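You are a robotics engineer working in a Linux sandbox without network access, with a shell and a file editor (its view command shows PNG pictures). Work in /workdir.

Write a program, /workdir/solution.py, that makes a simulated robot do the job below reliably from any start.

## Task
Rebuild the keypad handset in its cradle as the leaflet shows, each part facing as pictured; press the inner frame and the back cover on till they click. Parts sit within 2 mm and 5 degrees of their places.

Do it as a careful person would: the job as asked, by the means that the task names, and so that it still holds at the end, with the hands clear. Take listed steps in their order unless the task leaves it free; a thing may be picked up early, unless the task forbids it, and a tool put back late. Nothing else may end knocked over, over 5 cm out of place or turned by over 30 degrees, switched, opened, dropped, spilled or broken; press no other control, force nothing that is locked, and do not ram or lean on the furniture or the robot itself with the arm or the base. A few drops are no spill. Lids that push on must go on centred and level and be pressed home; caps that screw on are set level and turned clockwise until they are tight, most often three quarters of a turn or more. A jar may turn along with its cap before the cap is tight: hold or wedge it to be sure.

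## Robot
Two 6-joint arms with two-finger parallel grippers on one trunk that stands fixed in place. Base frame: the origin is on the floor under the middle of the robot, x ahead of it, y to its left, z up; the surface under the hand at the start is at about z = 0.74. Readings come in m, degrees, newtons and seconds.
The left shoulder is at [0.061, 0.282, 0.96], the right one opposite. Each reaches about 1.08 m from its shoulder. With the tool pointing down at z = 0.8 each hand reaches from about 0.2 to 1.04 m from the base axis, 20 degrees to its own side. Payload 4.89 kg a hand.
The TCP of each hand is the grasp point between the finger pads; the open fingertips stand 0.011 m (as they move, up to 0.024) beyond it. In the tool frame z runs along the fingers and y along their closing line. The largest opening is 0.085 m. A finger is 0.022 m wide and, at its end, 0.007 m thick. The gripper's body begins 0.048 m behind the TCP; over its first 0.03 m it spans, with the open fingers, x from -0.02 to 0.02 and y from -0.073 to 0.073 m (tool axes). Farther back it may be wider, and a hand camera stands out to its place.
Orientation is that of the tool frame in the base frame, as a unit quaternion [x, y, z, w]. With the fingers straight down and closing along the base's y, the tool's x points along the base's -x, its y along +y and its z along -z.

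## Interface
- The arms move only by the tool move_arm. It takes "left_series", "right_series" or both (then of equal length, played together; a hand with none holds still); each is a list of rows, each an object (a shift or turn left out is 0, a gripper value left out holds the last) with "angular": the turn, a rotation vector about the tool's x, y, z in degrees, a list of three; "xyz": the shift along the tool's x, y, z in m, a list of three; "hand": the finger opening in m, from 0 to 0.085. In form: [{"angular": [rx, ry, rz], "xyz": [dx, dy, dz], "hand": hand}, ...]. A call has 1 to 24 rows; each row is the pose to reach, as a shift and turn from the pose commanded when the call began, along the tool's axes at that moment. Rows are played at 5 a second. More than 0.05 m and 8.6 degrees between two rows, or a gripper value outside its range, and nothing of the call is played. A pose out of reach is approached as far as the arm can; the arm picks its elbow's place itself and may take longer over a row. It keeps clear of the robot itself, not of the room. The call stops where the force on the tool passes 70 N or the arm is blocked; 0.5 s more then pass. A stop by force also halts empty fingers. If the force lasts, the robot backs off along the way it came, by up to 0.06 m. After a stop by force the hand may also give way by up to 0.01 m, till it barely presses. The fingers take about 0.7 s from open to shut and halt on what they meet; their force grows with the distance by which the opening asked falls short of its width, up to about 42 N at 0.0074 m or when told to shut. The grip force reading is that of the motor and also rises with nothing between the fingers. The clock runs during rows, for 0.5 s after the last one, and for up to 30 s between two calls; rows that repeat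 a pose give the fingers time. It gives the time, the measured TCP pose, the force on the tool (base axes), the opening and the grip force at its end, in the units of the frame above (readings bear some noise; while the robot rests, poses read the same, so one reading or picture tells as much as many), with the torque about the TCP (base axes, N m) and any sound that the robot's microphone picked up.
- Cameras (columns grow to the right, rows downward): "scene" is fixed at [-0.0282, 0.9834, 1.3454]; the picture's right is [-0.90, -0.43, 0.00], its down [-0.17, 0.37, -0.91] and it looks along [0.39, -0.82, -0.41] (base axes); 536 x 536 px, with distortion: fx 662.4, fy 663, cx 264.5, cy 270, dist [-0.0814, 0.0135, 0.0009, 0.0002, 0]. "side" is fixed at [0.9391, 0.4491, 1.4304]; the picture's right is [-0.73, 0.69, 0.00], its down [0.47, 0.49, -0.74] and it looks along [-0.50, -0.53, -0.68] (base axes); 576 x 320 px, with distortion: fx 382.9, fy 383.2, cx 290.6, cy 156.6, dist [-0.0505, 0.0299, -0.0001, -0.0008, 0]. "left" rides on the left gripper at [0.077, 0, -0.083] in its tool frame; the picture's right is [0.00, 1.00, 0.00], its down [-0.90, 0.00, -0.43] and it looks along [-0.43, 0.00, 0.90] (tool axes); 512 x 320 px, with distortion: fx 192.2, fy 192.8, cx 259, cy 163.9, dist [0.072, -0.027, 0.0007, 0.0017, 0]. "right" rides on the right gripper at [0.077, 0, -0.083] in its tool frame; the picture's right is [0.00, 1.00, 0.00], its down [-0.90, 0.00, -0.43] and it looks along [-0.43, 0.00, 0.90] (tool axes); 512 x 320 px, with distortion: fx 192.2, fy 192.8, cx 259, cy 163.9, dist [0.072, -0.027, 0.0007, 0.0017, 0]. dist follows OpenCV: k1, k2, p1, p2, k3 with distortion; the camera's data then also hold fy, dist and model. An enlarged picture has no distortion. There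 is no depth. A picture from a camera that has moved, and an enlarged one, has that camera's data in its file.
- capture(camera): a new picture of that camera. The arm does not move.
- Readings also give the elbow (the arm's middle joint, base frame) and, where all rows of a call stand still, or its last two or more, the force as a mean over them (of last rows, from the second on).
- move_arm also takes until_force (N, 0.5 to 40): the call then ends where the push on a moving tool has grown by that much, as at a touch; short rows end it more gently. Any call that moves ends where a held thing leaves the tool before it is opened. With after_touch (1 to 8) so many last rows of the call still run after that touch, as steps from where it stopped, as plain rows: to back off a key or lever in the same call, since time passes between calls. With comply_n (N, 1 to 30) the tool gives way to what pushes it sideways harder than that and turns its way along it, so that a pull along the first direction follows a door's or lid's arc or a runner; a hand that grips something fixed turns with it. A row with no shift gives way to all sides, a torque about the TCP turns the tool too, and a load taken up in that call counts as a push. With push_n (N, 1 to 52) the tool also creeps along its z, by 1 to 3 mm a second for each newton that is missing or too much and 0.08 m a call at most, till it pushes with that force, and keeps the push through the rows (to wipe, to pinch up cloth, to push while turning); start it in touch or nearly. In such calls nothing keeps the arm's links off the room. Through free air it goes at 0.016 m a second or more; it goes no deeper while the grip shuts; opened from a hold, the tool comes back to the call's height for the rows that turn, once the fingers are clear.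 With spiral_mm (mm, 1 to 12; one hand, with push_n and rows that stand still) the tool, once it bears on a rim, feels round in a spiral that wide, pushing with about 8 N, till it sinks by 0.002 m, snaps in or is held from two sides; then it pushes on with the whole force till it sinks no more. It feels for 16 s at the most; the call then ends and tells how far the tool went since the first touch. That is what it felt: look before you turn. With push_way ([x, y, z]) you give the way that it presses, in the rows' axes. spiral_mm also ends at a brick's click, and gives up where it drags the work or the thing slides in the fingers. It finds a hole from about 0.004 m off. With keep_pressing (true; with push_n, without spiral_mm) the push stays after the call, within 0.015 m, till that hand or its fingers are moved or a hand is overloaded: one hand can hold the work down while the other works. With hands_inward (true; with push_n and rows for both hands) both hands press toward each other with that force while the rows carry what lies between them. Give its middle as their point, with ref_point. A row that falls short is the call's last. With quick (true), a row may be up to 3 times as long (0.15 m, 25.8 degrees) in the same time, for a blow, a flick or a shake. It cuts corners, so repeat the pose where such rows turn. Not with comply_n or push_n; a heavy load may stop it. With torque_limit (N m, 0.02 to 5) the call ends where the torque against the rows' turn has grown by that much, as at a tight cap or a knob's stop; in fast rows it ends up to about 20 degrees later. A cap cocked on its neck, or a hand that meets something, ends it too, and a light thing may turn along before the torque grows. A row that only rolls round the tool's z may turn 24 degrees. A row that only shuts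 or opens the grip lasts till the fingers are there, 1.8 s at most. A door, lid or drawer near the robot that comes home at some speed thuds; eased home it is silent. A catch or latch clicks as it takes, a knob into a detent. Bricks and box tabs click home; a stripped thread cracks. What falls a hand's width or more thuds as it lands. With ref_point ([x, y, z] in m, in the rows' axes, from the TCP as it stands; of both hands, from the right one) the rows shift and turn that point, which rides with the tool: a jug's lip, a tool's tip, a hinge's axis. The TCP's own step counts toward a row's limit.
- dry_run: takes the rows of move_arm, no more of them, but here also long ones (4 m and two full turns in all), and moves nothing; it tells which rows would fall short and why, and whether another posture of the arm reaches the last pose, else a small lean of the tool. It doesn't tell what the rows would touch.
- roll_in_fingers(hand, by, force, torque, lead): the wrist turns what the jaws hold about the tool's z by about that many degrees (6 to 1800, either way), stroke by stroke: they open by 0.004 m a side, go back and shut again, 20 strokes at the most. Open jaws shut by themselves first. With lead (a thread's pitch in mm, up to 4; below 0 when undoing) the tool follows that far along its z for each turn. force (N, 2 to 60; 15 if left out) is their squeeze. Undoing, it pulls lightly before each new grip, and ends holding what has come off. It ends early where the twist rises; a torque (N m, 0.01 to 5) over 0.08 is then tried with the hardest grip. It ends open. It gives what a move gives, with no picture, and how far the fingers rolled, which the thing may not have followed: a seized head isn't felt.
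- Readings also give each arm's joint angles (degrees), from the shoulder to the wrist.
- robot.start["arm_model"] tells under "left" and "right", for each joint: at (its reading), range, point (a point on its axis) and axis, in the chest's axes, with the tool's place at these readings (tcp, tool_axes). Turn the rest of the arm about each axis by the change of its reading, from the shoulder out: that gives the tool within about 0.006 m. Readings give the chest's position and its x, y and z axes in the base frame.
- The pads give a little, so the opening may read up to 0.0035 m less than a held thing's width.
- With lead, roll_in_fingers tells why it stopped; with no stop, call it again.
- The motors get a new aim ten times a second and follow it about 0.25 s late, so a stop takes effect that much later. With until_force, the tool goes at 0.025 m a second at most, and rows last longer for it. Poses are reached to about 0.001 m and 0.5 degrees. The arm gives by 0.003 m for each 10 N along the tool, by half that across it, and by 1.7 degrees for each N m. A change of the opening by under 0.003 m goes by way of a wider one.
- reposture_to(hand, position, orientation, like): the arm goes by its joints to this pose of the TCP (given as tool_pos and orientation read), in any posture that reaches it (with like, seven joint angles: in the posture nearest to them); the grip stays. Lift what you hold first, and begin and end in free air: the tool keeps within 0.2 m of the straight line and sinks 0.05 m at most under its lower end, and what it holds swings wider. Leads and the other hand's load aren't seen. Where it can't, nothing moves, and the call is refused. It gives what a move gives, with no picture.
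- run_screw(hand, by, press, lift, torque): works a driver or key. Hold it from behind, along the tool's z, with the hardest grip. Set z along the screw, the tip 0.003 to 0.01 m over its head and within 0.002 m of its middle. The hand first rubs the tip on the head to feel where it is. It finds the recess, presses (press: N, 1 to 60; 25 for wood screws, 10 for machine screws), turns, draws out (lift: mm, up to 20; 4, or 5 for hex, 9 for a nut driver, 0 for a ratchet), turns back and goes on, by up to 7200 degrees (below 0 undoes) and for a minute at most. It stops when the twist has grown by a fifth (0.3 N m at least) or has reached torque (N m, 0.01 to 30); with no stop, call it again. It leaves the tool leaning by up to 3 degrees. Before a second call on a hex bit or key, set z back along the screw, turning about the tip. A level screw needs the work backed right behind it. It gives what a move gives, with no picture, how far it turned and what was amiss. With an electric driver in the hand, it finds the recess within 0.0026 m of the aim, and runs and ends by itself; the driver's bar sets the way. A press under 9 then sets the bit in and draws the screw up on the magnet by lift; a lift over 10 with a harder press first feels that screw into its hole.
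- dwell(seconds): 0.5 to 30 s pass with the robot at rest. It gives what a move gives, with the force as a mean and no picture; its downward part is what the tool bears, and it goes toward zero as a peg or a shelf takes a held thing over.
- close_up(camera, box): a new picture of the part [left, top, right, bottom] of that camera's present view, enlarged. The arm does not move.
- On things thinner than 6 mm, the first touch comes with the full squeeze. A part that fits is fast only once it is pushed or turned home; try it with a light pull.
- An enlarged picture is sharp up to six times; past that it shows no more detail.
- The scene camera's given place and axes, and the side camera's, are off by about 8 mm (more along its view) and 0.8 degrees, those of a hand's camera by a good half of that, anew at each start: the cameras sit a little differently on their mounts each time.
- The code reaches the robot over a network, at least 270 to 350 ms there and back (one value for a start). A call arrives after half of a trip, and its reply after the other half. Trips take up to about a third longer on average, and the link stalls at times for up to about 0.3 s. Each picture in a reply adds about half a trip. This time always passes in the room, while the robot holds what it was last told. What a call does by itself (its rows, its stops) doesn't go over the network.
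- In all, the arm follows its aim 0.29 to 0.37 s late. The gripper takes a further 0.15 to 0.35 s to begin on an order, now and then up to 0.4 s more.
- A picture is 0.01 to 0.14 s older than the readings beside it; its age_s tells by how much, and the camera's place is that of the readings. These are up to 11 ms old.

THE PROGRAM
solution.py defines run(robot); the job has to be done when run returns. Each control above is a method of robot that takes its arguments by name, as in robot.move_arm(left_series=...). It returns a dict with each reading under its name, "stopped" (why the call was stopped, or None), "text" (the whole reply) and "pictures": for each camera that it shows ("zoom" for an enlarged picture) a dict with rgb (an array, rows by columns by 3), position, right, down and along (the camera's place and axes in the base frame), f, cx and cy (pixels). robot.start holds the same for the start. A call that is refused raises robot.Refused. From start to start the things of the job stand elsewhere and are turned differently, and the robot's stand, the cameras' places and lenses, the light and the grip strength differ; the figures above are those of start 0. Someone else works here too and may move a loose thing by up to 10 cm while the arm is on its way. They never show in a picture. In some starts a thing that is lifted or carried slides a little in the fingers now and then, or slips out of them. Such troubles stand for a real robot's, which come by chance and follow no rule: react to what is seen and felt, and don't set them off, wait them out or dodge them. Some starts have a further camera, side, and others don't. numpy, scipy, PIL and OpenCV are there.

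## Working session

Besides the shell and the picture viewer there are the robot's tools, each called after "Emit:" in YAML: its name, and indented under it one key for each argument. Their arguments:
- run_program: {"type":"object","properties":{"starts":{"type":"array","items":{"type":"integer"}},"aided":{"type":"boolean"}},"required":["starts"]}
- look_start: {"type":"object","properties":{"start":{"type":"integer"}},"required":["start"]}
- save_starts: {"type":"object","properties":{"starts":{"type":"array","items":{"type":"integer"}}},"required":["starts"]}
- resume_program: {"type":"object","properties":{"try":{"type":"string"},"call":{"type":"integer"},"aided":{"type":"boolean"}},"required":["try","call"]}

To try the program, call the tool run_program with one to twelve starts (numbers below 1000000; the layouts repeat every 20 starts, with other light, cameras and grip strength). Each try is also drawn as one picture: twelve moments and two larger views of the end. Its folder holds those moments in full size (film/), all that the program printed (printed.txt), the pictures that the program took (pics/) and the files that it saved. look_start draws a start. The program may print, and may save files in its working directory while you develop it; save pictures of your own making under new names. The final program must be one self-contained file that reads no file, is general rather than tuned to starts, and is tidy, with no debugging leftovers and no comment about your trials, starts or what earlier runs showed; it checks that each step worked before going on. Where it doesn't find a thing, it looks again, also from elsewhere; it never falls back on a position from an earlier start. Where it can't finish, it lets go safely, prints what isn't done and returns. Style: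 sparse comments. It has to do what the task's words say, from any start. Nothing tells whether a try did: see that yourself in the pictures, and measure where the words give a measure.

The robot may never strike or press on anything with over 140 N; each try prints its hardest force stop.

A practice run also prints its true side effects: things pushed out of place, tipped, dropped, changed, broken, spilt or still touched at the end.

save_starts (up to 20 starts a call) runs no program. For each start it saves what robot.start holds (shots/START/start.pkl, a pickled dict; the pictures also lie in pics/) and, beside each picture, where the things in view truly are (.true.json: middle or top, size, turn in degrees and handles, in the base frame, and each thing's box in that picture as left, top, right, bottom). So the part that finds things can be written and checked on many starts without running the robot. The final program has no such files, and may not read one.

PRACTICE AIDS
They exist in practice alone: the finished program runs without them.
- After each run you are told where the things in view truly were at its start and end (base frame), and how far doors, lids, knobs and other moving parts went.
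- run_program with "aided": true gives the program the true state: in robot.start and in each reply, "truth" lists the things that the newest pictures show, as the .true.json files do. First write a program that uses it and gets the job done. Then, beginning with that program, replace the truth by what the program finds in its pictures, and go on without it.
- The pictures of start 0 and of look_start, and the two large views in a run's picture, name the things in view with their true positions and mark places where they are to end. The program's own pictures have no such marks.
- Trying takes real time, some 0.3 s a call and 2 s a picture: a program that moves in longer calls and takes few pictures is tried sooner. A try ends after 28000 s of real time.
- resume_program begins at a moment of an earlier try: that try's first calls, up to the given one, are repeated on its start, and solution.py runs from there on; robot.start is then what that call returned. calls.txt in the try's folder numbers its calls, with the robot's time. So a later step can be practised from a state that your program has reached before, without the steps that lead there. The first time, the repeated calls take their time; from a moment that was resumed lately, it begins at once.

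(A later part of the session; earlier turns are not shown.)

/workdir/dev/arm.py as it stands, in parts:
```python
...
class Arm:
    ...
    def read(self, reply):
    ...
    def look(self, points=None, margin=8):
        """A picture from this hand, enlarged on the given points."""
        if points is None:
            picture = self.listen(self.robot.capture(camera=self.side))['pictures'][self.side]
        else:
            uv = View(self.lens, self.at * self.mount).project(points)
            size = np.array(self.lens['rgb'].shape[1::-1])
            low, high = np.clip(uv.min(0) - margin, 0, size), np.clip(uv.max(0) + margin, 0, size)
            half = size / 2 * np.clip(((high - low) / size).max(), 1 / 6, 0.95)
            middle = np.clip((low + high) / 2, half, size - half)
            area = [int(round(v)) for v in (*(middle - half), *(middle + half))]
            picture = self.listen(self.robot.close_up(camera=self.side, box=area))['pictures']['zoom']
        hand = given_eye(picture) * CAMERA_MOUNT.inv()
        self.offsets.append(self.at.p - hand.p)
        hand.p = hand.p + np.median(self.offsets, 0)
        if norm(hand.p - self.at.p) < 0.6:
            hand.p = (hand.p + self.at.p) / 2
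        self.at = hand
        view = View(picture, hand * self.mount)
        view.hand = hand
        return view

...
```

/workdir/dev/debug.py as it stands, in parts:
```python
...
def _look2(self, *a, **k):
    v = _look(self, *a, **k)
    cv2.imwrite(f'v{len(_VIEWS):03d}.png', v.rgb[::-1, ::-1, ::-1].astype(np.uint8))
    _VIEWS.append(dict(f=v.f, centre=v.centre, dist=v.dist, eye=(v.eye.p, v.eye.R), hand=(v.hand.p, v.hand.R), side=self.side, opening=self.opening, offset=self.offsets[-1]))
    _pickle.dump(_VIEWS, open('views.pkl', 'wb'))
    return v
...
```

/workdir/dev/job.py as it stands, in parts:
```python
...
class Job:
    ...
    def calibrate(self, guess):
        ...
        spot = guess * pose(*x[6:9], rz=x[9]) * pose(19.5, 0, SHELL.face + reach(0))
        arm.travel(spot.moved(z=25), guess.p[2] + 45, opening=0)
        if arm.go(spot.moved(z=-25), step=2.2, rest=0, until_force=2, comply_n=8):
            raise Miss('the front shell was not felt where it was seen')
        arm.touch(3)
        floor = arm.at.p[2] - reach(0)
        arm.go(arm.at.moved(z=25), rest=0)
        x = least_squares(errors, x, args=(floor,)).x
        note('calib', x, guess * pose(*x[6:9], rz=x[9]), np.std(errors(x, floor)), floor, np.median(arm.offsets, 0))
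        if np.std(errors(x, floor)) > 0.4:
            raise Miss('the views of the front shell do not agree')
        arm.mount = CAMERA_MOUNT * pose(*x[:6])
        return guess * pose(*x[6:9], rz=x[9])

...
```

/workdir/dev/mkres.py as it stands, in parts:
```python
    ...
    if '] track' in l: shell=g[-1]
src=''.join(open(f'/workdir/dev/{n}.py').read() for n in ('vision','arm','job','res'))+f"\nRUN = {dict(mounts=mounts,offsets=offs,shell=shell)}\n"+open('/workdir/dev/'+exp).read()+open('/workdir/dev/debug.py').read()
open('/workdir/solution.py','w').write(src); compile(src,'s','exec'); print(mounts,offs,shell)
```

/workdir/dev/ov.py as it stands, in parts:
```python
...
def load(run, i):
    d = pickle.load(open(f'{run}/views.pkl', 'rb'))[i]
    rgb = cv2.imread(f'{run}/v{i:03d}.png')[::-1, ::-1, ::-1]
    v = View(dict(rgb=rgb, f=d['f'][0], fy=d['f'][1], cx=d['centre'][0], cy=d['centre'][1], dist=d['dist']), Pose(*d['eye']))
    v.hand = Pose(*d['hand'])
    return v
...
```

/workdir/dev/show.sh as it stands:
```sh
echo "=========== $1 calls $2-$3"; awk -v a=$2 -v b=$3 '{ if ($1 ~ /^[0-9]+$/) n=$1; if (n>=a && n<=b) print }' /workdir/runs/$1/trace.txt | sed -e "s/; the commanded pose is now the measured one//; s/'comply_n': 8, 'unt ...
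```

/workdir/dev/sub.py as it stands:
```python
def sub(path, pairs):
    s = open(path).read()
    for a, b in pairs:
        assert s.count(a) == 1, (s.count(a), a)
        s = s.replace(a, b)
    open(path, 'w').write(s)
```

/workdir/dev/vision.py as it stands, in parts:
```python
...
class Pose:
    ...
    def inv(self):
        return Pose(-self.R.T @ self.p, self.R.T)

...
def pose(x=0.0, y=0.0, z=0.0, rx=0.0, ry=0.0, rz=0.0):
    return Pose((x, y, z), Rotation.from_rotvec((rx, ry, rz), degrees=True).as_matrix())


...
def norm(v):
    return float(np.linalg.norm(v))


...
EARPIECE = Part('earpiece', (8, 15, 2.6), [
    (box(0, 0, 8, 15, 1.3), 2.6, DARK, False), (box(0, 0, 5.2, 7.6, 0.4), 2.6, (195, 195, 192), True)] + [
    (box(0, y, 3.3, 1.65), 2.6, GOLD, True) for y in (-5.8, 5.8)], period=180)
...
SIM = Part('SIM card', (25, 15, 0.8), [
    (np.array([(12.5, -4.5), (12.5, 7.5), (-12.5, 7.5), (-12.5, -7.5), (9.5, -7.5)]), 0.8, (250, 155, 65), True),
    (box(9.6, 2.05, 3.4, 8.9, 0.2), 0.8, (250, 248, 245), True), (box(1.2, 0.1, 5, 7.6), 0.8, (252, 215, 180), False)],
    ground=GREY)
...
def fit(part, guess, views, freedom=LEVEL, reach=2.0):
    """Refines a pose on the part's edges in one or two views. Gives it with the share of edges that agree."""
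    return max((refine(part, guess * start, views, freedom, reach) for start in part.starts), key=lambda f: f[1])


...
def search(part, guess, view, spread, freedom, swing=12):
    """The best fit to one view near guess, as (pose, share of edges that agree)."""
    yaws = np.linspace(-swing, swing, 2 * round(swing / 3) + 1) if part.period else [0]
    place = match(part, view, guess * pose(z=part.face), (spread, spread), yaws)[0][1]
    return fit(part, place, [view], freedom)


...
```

View /tmp/m.png

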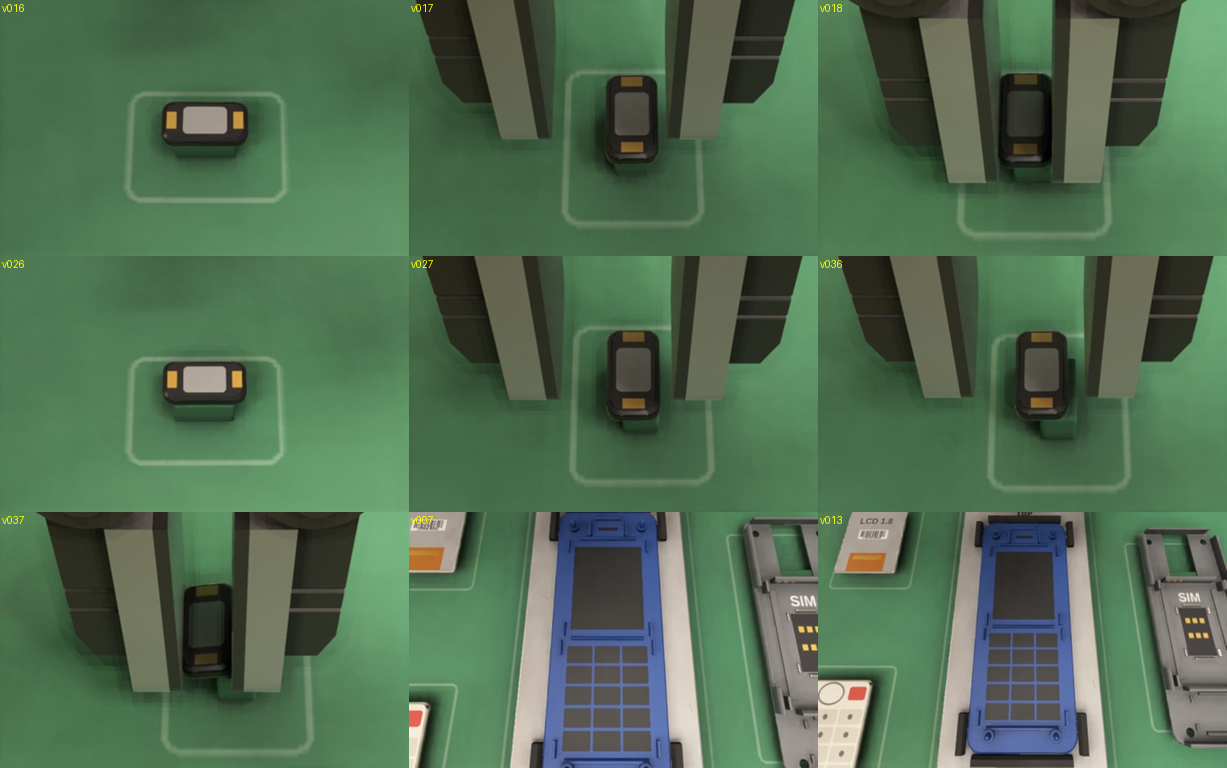

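```bash
cd /workdir; python3 - <<'E'
import pickle,numpy as np,glob,re
np.set_printoptions(precision=2,suppress=True,linewidth=200)
V=pickle.load(open('runs/039_start81/views.pkl','rb'))
for i,v in enumerate(V[:28]): print(i,v['side'],v['offset'],v['hand'][0])
print('residuals, left-right disagreement')
for f in sorted(glob.glob('runs/03[5-9]*/log.txt')):
    L=[re.search(r'calib \[(.*?)\] <\[(.*?)\] \[(.*?)\]> ([\d.]+)',l) for l in open(f) if 'calib [' in l]
    if len(L)==2:
        p=[np.array(m[2].split(),float) for m in L]
        print(f.split('/')[1][4:],[m[4] for m in L],p[1]-p[0],end=' | ')
E
sh dev/show.sh 039_start81 22 42 | grep -v TRUE | cut -c1-170 | head -24
```

```text
0 right [-0.58  0.74 -0.33] [422.1  31.8 958.8]
1 right [-0.39  0.34 -0.04] [471.75  47.8  838.73]
2 right [-0.59  0.57 -0.14] [405.91  45.3  812.9 ]
3 right [-0.38  0.37 -0.03] [443.05   1.55 820.87]
4 right [-0.37  0.55 -0.21] [415.29 105.9  816.34]
5 right [-0.12  0.39 -0.34] [415.77  40.54 807.08]
6 right [-0.49  0.31 -0.23] [414.65  16.44 816.91]
7 left [ 1.82 -1.43  0.97] [468.5  50.5 837.9]
8 left [ 1.59 -0.97  1.24] [400.46  52.79 812.53]
9 left [ 1.91 -1.    1.16] [439.05  98.2  821.1 ]
10 left [-0.84 -3.32  0.65] [409.24  -6.3  817.12]
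11 left [-0.69 -3.34  1.22] [409.98  56.81 805.94]
12 left [-0.08  0.99  1.2 ] [410.14  80.39 817.18]
13 left [ 1.97 -1.03  1.31] [459.71  49.8  828.94]
14 left [ 1.73 -1.27  0.98] [426.97 255.66 960.5 ]
15 left [ 1.66 -1.26  0.83] [532.9  215.   814.27]
16 left [ 1.95 -1.2   0.92] [489.17 214.08 812.78]
17 left [-0.41 -3.66  1.3 ] [493.27 216.29 789.16]
18 left [-0.31 -3.58  1.13] [491.33 216.81 778.12]
19 left [ 1.7  -1.35  0.96] [464.08  49.54 813.08]
20 left [ 1.79 -1.27  1.15] [508.15  49.6  815.1 ]
21 left [ 2.12 -0.85  0.86] [463.68  50.18 814.37]
22 left [ 1.84 -1.08  0.9 ] [507.63  49.71 814.08]
23 left [ 1.74 -0.97  1.18] [460.59  49.56 827.58]
24 left [ 1.96 -0.84  1.11] [500.59 217.5  960.3 ]
25 left [ 1.83 -0.94  1.09] [537.25 212.67 813.21]
26 left [ 1.79 -1.26  1.24] [489.49 215.62 814.74]
27 left [-0.73 -3.49  1.41] [493.97 216.62 788.02]
residuals, left-right disagreement
start48 ['0.06', '0.08'] [0.15 0.05 0.  ] | start49 ['0.06', '0.07'] [0.13 0.   0.2 ] | start50 ['0.10', '0.07'] [0.   0.18 0.  ] | start51 ['0.07', '0.09'] [-0.01  0.07  0.1 ] | start52 ['0.08', '0.07'] [ 0.02 -0.05  0.1 ] | start53 ['0.07', '0.09'] [ 0.01  0.09 -0.3 ] | start54 ['0.06', '0.06'] [-0.04  0.05 -0.1 ] | start55 ['0.06', '0.07'] [0.06 0.04 0.2 ] | start56 ['0.12', '0.07'] [-0.02  0.    0.  ] | start57 ['0.10', '0.08'] [ 0.96  0.04 -0.2 ] | start58 ['0.07', '0.09'] [-0.02  0.06 -0.1 ] | start59 ['0.07', '0.09'] [ 0.04 -0.09  0.1 ] | start21 ['0.06', '0.12'] [0.05 0.   0.1 ] | start60 ['0.10', '0.09'] [ 0.13 -0.08 -0.1 ] | start61 ['0.08', '0.11'] [-0.02 -0.05  0.3 ] | start62 ['0.07', '0.12'] [-0.16 -0.1   0.3 ] | start63 ['0.09', '0.08'] [-0.02  0.03  0.  ] | start64 ['0.07', '0.09'] [ 0.09 -0.14  0.3 ] | start65 ['0.08', '0.13'] [ 0.88  0.17 -0.2 ] | start66 ['0.07', '0.11']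 [-0.1   0.19 -0.3 ] | start67 ['0.06', '0.08'] [-0.09 -0.1   0.  ] | start68 ['0.13', '0.13'] [ 0.03 -0.12  0.2 ] | start69 ['0.07', '0.07'] [-0.11  0.01  0.1 ] | start70 ['0.09', '0.10'] [ 0.11 -0.04 -0.1 ] | start112 ['0.07', '0.08'] [-0.05 -0.09 -0.1 ] | start71 ['0.09', '0.07'] [-0.15  0.11 -0.1 ] | start72 ['0.09', '0.07'] [0.08 0.08 0.  ] | start73 ['0.07', '0.14'] [0.2  0.04 0.  ] | start74 ['0.08', '0.08'] [0.02 0.15 0.  ] | start75 ['0.06', '0.05'] [ 0.08  0.01 -0.3 ] | start76 ['0.08', '0.09'] [ 0.04 -0.04 -0.2 ] | start77 ['0.08', '0.09'] [ 0.18  0.07 -0.1 ] | start78 ['0.10', '0.09'] [ 0.12  0.14 -0.1 ] | start79 ['0.08', '0.09'] [ 0.05  0.05 -0.1 ] | start80 ['0.10', '0.12'] [-0.08 -0.08  0.3 ] | start81 ['0.08', '0.23'] [ 2.07 -0.24 -0.4 ] | =========== 039_start81 calls 22-42
22 51.7 right 3 [ -0.16  -0.31 -77.9 ] [0. 0. 0.] None {} -> [431.7  49.2 890. ] [-0.2, -0.3, -0.3] 0.0 32.4 []
23 55.6 right 14 [ -37.03 -383.12 -129.16] [-0.11  0.11  0.23] None {} -> [ 471.3 -333.9 1018. ] [-0.1, 0.3, -0.1] 0.0 32.6 []
24 59.5 left 14 [   2.36 -363.35  181.57] [ 0.    0.   -0.03] 0.085 {} -> [468.5  50.5 837.9] [-0.4, -0.5, -0.2] 0.0852 0.0 []
25 close_up {'left', 'box': [142, 16, 375, 161]} []
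26 62.5 left 5 [69.43  1.95 25.74] [0.03 0.02 0.06] 0.085 {} -> [400.4  52.9 812.6] [0.1, 0.3, 0.1] 0.0852 0.1 []
27 close_up {'left', 'box': [166, 123, 351, 239]} []
28 65.0 left 4 [-38.67  44.66  -9.57] [-0.    0.04  0.05] 0.085 {} -> [439.1  98.2 821.1] [0.0, 0.2, 1.6] 0.0852 0.0 []
29 close_up {'left', 'box': [83, 59, 303, 197]} []
30 69.4 left 14 [  30.05 -105.73    3.94] [ 0.03  0.02 90.07] 0.085 {} -> [406.7  -8.4 816.7] [-0.2, -0.4, 0.5] 0.0852 0.0 []
31 close_up {'left', 'box': [177, 45, 339, 147]} []
32 71.9 left 4 [63.73 -0.26 10.19] [-0.08 -0.18 -0.04] 0.085 {} -> [407.7  54.9 806. ] [-1.0, 0.1, 0.7] 0.0852 0.0 []
33 close_up {'left', 'box': [185, 142, 328, 231]} []
34 76.1 left 13 [12.8  -0.45 -5.66] [ -0.42   0.03 -85.01] 0.085 {} -> [406.4  67.5 812.4] [0.2, -1.0, -0.6] 0.0852 0.1 []
35 79.8 left 13 [-1.45 15.16 -4.69] [ -0.15   0.37 -84.86] 0.085 {} -> [409.3  82.6 817.2] [-0.5, -0.1, 0.5] 0.0852 0.1 []
36 close_up {'left', 'box': [181, 93, 327, 185]} []
37 88.7 left 12 [ 25.85 -29.29  10.31] [ 0.08  0.15 79.82] 0.0 {} -> [433.2  52.  806.9] [0.2, -1.3, 0.7] 0.0 22.8 []
38 91.9 left 12 [-0.61 -1.14 25.04] [-0.   -0.    0.08] None {'until_force': 2, 'comply_n': 8} -> [433.8  51.2 787.6] [-0.7, -0.6, 0.1] 0.0 31.4 ["stopped in row 12 (left
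39 94.0 left 5 [0. 0. 0.] [0. 0. 0.] None {'push_n': 3, 'push_way': [-0.0019999960000080005, -1.999996000008001e-06, 0.9999980000040002]} -> [433.8  51.2 787.5] [-1.2, 0.
40 95.3 left 1 [  0.05   0.   -25.  ] [0. 0. 0.] None {} -> [433.4  51.9 810.8] [-0.8, 1.2, 0.6] 0.0 22.6 []
41 96.7 left 1 [ 0.01  0.   -3.13] [0. 0. 0.] None {} -> [433.7  51.9 814.2] [0.2, 0.4, -0.1] 0.0 22.6 []
42 98.4 left 3 [-26.08  -2.17 -14.89] [ 0.   -0.11  0.11] 0.07 {} -> [459.9  49.8 829. ] [0.4, 0.8, -0.6] 0.0707 0.0 []
[36 v12 80s] calib view 1.00
[36 v12 80s] calib view 1.00
```

```bash
cd /workdir; python3 - <<'E'
import pickle,numpy as np,glob,re,json
from scipy.spatial.transform import Rotation
np.set_printoptions(precision=2,suppress=True,linewidth=200)
rows=[]
for f in sorted(glob.glob('runs/03[5-9]*/views.pkl')):
    V=pickle.load(open(f,'rb'))
    for side in ('left','right'):
        W=[v for v in V if v['side']==side]
        if len(W)<7: continue
        A=np.vstack([np.c_[np.eye(3),v['hand'][1]] for v in W]); y=np.concatenate([v['offset'] for v in W])
        x=np.linalg.lstsq(np.vstack([A,0.01*np.eye(6)]),np.r_[y,np.zeros(6)],rcond=None)[0]
        rows.append((f.split('/')[1],side,x,np.std(A@x-y),np.abs(A@x-y).max()))
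X=np.array([r[2] for r in rows]); print('std',X.std(0),'mean',X.mean(0),'res',np.mean([r[3] for r in rows]),np.max([r[4] for r in rows]))
for r in sorted(rows,key=lambda r:-np.linalg.norm(r[2][3:5]))[:10]: print(r)
print(np.percentile(np.linalg.norm(X[:,3:5],axis=1),[25,50,75,90]))
for d in ('039_start81','037_start65','039_start80'):
    j=json.load(open(f'runs/{d}/pics/000_left.json')); print({k:j[k] for k in j if k in('position','right','down','along')})
E
```

```text
std [0.79 0.68 2.76 0.41 0.1  2.75] mean [ 0.04 -0.06  0.31 -0.01  0.03 -0.34] res 0.1606704433814547 1.1255727286583692
('036_start21', 'right', array([ 3.07, -0.03,  3.79, -2.53,  0.35, -3.88]), np.float64(0.16580717236796624), np.float64(0.6048839132094991))
('039_start81', 'left', array([-0.58, -1.09,  0.47,  2.38, -0.04,  0.61]), np.float64(0.1632451402348113), np.float64(0.47248776194335973))
('035_start57', 'left', array([ 0.01,  0.92,  5.47,  0.91,  0.05, -5.25]), np.float64(0.19565460165486429), np.float64(0.5814696705497171))
('037_start65', 'right', array([ 0.38,  0.76,  0.32, -0.88,  0.04,  1.41]), np.float64(0.14990399281167635), np.float64(0.4179238506561067))
('035_start57', 'right', array([ 0.36, -0.16, -0.06, -0.37, -0.08,  0.56]), np.float64(0.16130480611963907), np.float64(0.43083427615722614))
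('035_start51', 'right', array([-0.49, -0.37,  4.28, -0.11,  0.25, -4.36]), np.float64(0.16910552541924018), np.float64(0.8378072675773155))
('039_start78', 'right', array([-0.05,  0.51,  0.17,  0.03,  0.23, -0.17]), np.float64(0.1498595442037258), np.float64(0.45493199544548313))
('037_start67', 'left', array([-0.85,  0.56,  5.07, -0.02,  0.22, -5.07]), np.float64(0.16479984887166468), np.float64(0.45295742401961103))
('035_start55', 'right', array([-0.24, -0.74,  0.2 ,  0.01,  0.2 , -0.39]), np.float64(0.17108997453256536), np.float64(0.817665258907873))
('039_start78', 'left', array([-0.74, -0.81, -1.59, -0.04,  0.19,  1.57]), np.float64(0.1702938219862133), np.float64(0.4677662537950471))
[0.05 0.1  0.14 0.2 ]
{'position': [0.5028, 0.2187, 1.1693], 'right': [0.0001, 1.0, 0.0003], 'down': [0.9025, -0.0002, 0.4306], 'along': [0.4306, 0.0002, -0.9025]}
{'position': [0.5514, 0.162, 1.1152], 'right': [-0.0002, 1.0, -0.0014], 'down': [0.903, 0.0008, 0.4295], 'along': [0.4295, -0.0013, -0.903]}
{'position': [0.4654, 0.27, 1.1759], 'right': [-0.0, 1.0, 0.0012], 'down': [0.9029, -0.0004, 0.4298], 'along': [0.4298, 0.0011, -0.9029]}
```

```bash
cd /workdir; python3 - <<'E'
exec(open('/workdir/dev/sub.py').read())
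sub('/workdir/dev/arm.py', [
('''        self.offsets.append(self.at.p - hand.p)
        hand.p = hand.p + np.median(self.offsets, 0)
''','''        # The readings differ from the camera's given place by a fixed shift and by one that turns with the hand.
        self.offsets.append(np.c_[np.eye(3), hand.R, self.at.p - hand.p])
        rows = np.vstack(self.offsets + [0.1 * np.eye(3, 7, 3)])
        hand.p = hand.p + self.offsets[-1][:, :6] @ np.linalg.lstsq(rows[:, :6], rows[:, 6], rcond=None)[0]
''')])
sub('/workdir/dev/job.py', [(", floor, np.median(arm.offsets, 0))", ", floor)")])
sub('/workdir/dev/debug.py', [("offset=self.offsets[-1])", "offset=self.offsets[-1][:, 6])")])
E
cat > /tmp/scores.py <<'E'
import re,glob,collections,numpy as np
S=collections.defaultdict(lambda: collections.defaultdict(list))
for f in sorted(glob.glob('runs/03[5-9]*/log.txt')):
    part=None
    for l in open(f):
        m=re.search(r'---- (.*?) \(\(',l)
        if m: part=m[1]
        m=re.search(r'\] (load|before) <.*> ([\d.]+)',l)
        if m: S[part][m[1]].append(float(m[2]))
        m=re.search(r'\] (in hand|SLID) \[.*\] ([\d.]+)',l)
        if m: S[part]['check'].append(float(m[2]))
        m=re.search(r'\] track <.*> ([\d.]+)',l)
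        if m: S[part]['track after'].append(float(m[1]))
for p in S: print(p,{k:sorted(v)[:3]+[round(float(np.median(v)),2)] for k,v in S[p].items()})
E
python3 /tmp/scores.py; cat dev/t7.py | head -30; cat dev/geo.py | head -30
```

```text
None {'track after': [0.79, 0.98, 0.99, 1.0]}
earpiece {'before': [1.0, 1.0, 1.0, 1.0], 'load': [0.0, 0.16, 0.34, 0.82], 'check': [0.74, 0.81, 0.82, 0.91], 'track after': [0.77, 0.94, 0.94, 1.0]}
display {'before': [0.9, 0.91, 0.92, 1.0], 'load': [0.77, 0.78, 0.79, 0.87], 'check': [0.93, 0.93, 0.94, 0.97], 'track after': [0.75, 0.87, 0.88, 0.95]}
keypad {'before': [0.99, 1.0, 1.0, 1.0], 'load': [0.98, 0.99, 1.0, 1.0], 'check': [0.95, 0.95, 0.95, 0.97], 'track after': [0.68, 0.7, 0.72, 0.81]}
main board {'before': [0.96, 0.97, 0.98, 1.0], 'load': [0.86, 0.98, 0.99, 0.99], 'check': [0.89, 0.9, 0.9, 0.95], 'track after': [0.87, 0.87, 0.87, 0.93]}
vibration motor {'before': [0.8, 1.0, 1.0, 1.0], 'load': [0.9, 0.9, 0.94, 1.0], 'check': [0.93, 0.95, 0.95, 0.97], 'track after': [0.77, 0.8, 0.82, 0.87]}
camera {'before': [0.9, 0.9, 0.91, 0.94], 'load': [1.0, 1.0, 1.0, 1.0], 'check': [0.86, 0.86, 0.87, 0.9], 'track after': [0.66, 0.68, 0.69, 0.78]}
inner frame {'before': [0.82, 0.88, 0.88, 0.95], 'load': [0.81, 0.83, 0.83, 0.9], 'check': [0.67, 0.67, 0.67, 0.77], 'track after': [0.58, 0.59, 0.59, 0.67]}
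loudspeaker {'before': [1.0, 1.0, 1.0, 1.0], 'load': [1.0, 1.0, 1.0, 1.0], 'check': [0.95, 0.96, 0.96, 0.97], 'track after': [0.54, 0.55, 0.55, 0.65]}
SIM card {'before': [0.86, 0.88, 0.9, 0.9], 'load': [0.47, 0.49, 0.54, 0.66], 'check': [0.97, 0.97, 0.98, 0.98], 'track after': [0.45, 0.46, 0.48, 0.55]}
battery {'before': [0.87, 0.91, 0.98, 1.0], 'load': [0.78, 0.79, 0.81, 0.95], 'check': [0.93, 0.94, 0.94, 0.96], 'track after': [0.45, 0.45, 0.49, 0.57]}
back cover {'before': [0.69, 0.8, 0.81, 0.93], 'load': [0.59, 0.64, 0.64, 0.86], 'check': [0.74, 0.75, 0.76, 0.88]}
exec(open('/workdir/dev/ov.py').read())
import re,glob,time
NAMES={'earpiece':'earpiece','display':'display','keypad':'white keypad','main board':'main board','vibration motor':'motor','camera':'camera','inner frame':'inner frame','loudspeaker':'loudspeaker','SIM card':'sim card','battery':'battery','back cover':'back cover'}
res={}
for run in sorted(glob.glob('/workdir/runs/020_start*')):
    T={}
    for l in open(run+'/trace.txt'):
        m=re.match(r'\s+TRUE (.*?) \[(.*?)\]',l)
        if m: T.setdefault(m[1],np.array([float(v) for v in m[2].split()]))
    seen=set()
    for l in open(run+'/log.txt'):
        m=re.match(r'\[\d+ v(\d+) \d+s\] ---- (.*?) \(\(',l)
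        if not m or m[2] in seen: continue
        seen.add(m[2])
        part=[s.part for s in STEPS if s.part.name==m[2]][0]
        p=[v for k,v in T.items() if NAMES[m[2]] in k][0]
        v=load(run,int(m[1]))
        out=[]
        for GLARES in ((0.0,),(0.0,0.45)):
            f=match(part,v,pose(v.hand.p[0]-10,v.hand.p[1],(748 if part is COVER else 755)+part.face),(120,170),count=3)
            good=[a for a,b in f if norm(b.p[:2]-p[:2])<8]; bad=[a for a,b in f if norm(b.p[:2]-p[:2])>=8]
            out.append((max(good,default=0),max(bad,default=0)))
        res.setdefault(m[2],[]).append(out)
for k,r in res.items():
    r=np.array(r); print(k); print('  true',r[:,0,0],'\n     ->',r[:,1,0],'\n  false max',r[:,0,1].max().round(2),'->',r[:,1,1].max().round(2), 'beaten', (r[:,1,1]>r[:,1,0]).sum())
import pickle, glob, numpy as np, cv2
from scipy.spatial.transform import Rotation as Rot
from scipy.optimize import least_squares
np.set_printoptions(precision=2, suppress=True, linewidth=200)
def load(f): return pickle.load(open(f,'rb'))
def axes(c): return Rot.from_matrix(np.array([c['right'],c['down'],c['along']]).T).as_matrix()
def proj(c,P,d=np.zeros(6)):
    A=axes(c)
    q=(np.atleast_2d(P)-c['position'])@A
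    q=Rot.from_rotvec(d[3:]).inv().apply(q-d[:3])
    return np.stack([c['cx']+c['f']*q[:,0]/q[:,2],c['cy']+c['f']*q[:,1]/q[:,2]],1)
def rect(c,d,centre,z,hx,hy,res):
    xs=centre[0]+hx-np.arange(int(2*hx/res))*res; ys=centre[1]+hy-np.arange(int(2*hy/res))*res
    X,Y=np.meshgrid(xs,ys,indexing='ij')
    uv=proj(c,np.stack([X.ravel(),Y.ravel(),np.full(X.size,z)],1),d).reshape(*X.shape,2).astype(np.float32)
    return cv2.remap(c['rgb'],uv[...,0],uv[...,1],cv2.INTER_CUBIC)
def grid(im,hx,hy,res,step=5):
    im=im.copy(); k=1e-3/res
    for v in range(-int(hx*1000),int(hx*1000)+1):
        r=int(round((hx*1000-v)*k)); n=14 if v%step==0 else 5
        cv2.line(im,(0,r),(n,r),(255,255,0),1)
        if v%step==0: cv2.putText(im,str(v),(15,r+4),0,0.4,(255,255,0),1)
    for v in range(-int(hy*1000),int(hy*1000)+1):
        r=int(round((hy*1000-v)*k)); n=14 if v%step==0 else 5
        cv2.line(im,(r,0),(r,n),(255,255,0),1)
        if v%step==0: cv2.putText(im,str(v),(r-8,26),0,0.4,(255,255,0),1)
    return im
```

```bash
cd /workdir; cat dev/ov.py | head -22; cat > /tmp/t8.py <<'E'
exec(open('/workdir/dev/ov.py').read())
import re,glob
for name,P in (('earpiece',EARPIECE),('SIM card',SIM)):
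  out=[]
  for run in sorted(glob.glob('/workdir/runs/03[5-9]_start*')):
    part=None
    for l in open(run+'/log.txt'):
        m=re.search(r'---- (.*?) \(\(',l)
        if m: part=m[1]
        m=re.search(r'\] before <\[(.*?)\] \[(.*?)\]>',l)
        if m: place=pose(*map(float,(m[1]+' '+m[2]).split()))
        m=re.search(r' v(\d+) \d+s\] load <.*> ([\d.]+)',l)
        if m and part==name:
            v=load(run,int(m[1])); row=[]; ps=[]
            held=v.hand.inv()*place; held.p[1]=0; g=v.hand*held
            for gain in (1,2,1.5):
                v.rgb=v.rgb*gain
                p,s=fit(P,g,[v],(30,30,.001,.001,.001,.3)); row.append(s); ps.append((g.inv()*p).p[:2])
            out.append((row,ps,run[-11:]))
  out.sort(key=lambda r:r[0][0])
  for r in out[:7]+out[-2:]: print(name,np.round(r[0],2),np.round(r[1],2).tolist(),r[2])
  print(np.min([r[0] for r in out],0),np.median([r[0] for r in out],0))
E
python3 /tmp/t8.py
```

```text
import sys, pickle, numpy as np, cv2
exec(''.join(open(f'/workdir/dev/{n}.py').read() for n in ('vision','arm','job')))
def note(*a): print(*[f'{b:.2f}' if isinstance(b,float) else f'<{b.p} {b.turn}>' if isinstance(b,Pose) else b for b in a])
np.set_printoptions(precision=2, suppress=True, linewidth=200)
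def load(run, i):
    d = pickle.load(open(f'{run}/views.pkl', 'rb'))[i]
    rgb = cv2.imread(f'{run}/v{i:03d}.png')[::-1, ::-1, ::-1]
    v = View(dict(rgb=rgb, f=d['f'][0], fy=d['f'][1], cx=d['centre'][0], cy=d['centre'][1], dist=d['dist']), Pose(*d['eye']))
    v.hand = Pose(*d['hand'])
    return v
def overlay(part, place, v, k=3, span=0.6):
    img = cv2.resize(v.rgb.astype(np.uint8), None, fx=k, fy=k, interpolation=cv2.INTER_CUBIC)
    e = find_edges(part, place, v, span)
    pts = v.project(place(part.edges_from(place.inv()(v.eye.p))[0]))
    ok = np.zeros(len(pts), bool); ok[e[4]] = np.abs(misfit(v, e, place)) < 0.25
    for p, good, hit in zip(pts, ok, e[4]):
        cv2.circle(img, tuple(int(round((c + 0.5) * k - 0.5)) for c in p), 1, (0, 255, 0) if good else (255, 255, 0) if hit else (255, 0, 0), -1)
    return img[::-1, ::-1, ::-1]
def sheet(imgs, cols, out='/tmp/m.png'):
    while len(imgs) % cols: imgs.append(np.zeros_like(imgs[0]))
    cv2.imwrite(out, np.vstack([np.hstack(imgs[i:i + cols]) for i in range(0, len(imgs), cols)]))Traceback (most recent call last):
  File "/tmp/t8.py", line 7, in <module>
    for l in open(run+'/log.txt'):
             ~~~~^^^^^^^^^^^^^^^^
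FileNotFoundError: [Errno 2] No such file or directory: '/workdir/runs/038_start111/log.txt'
```

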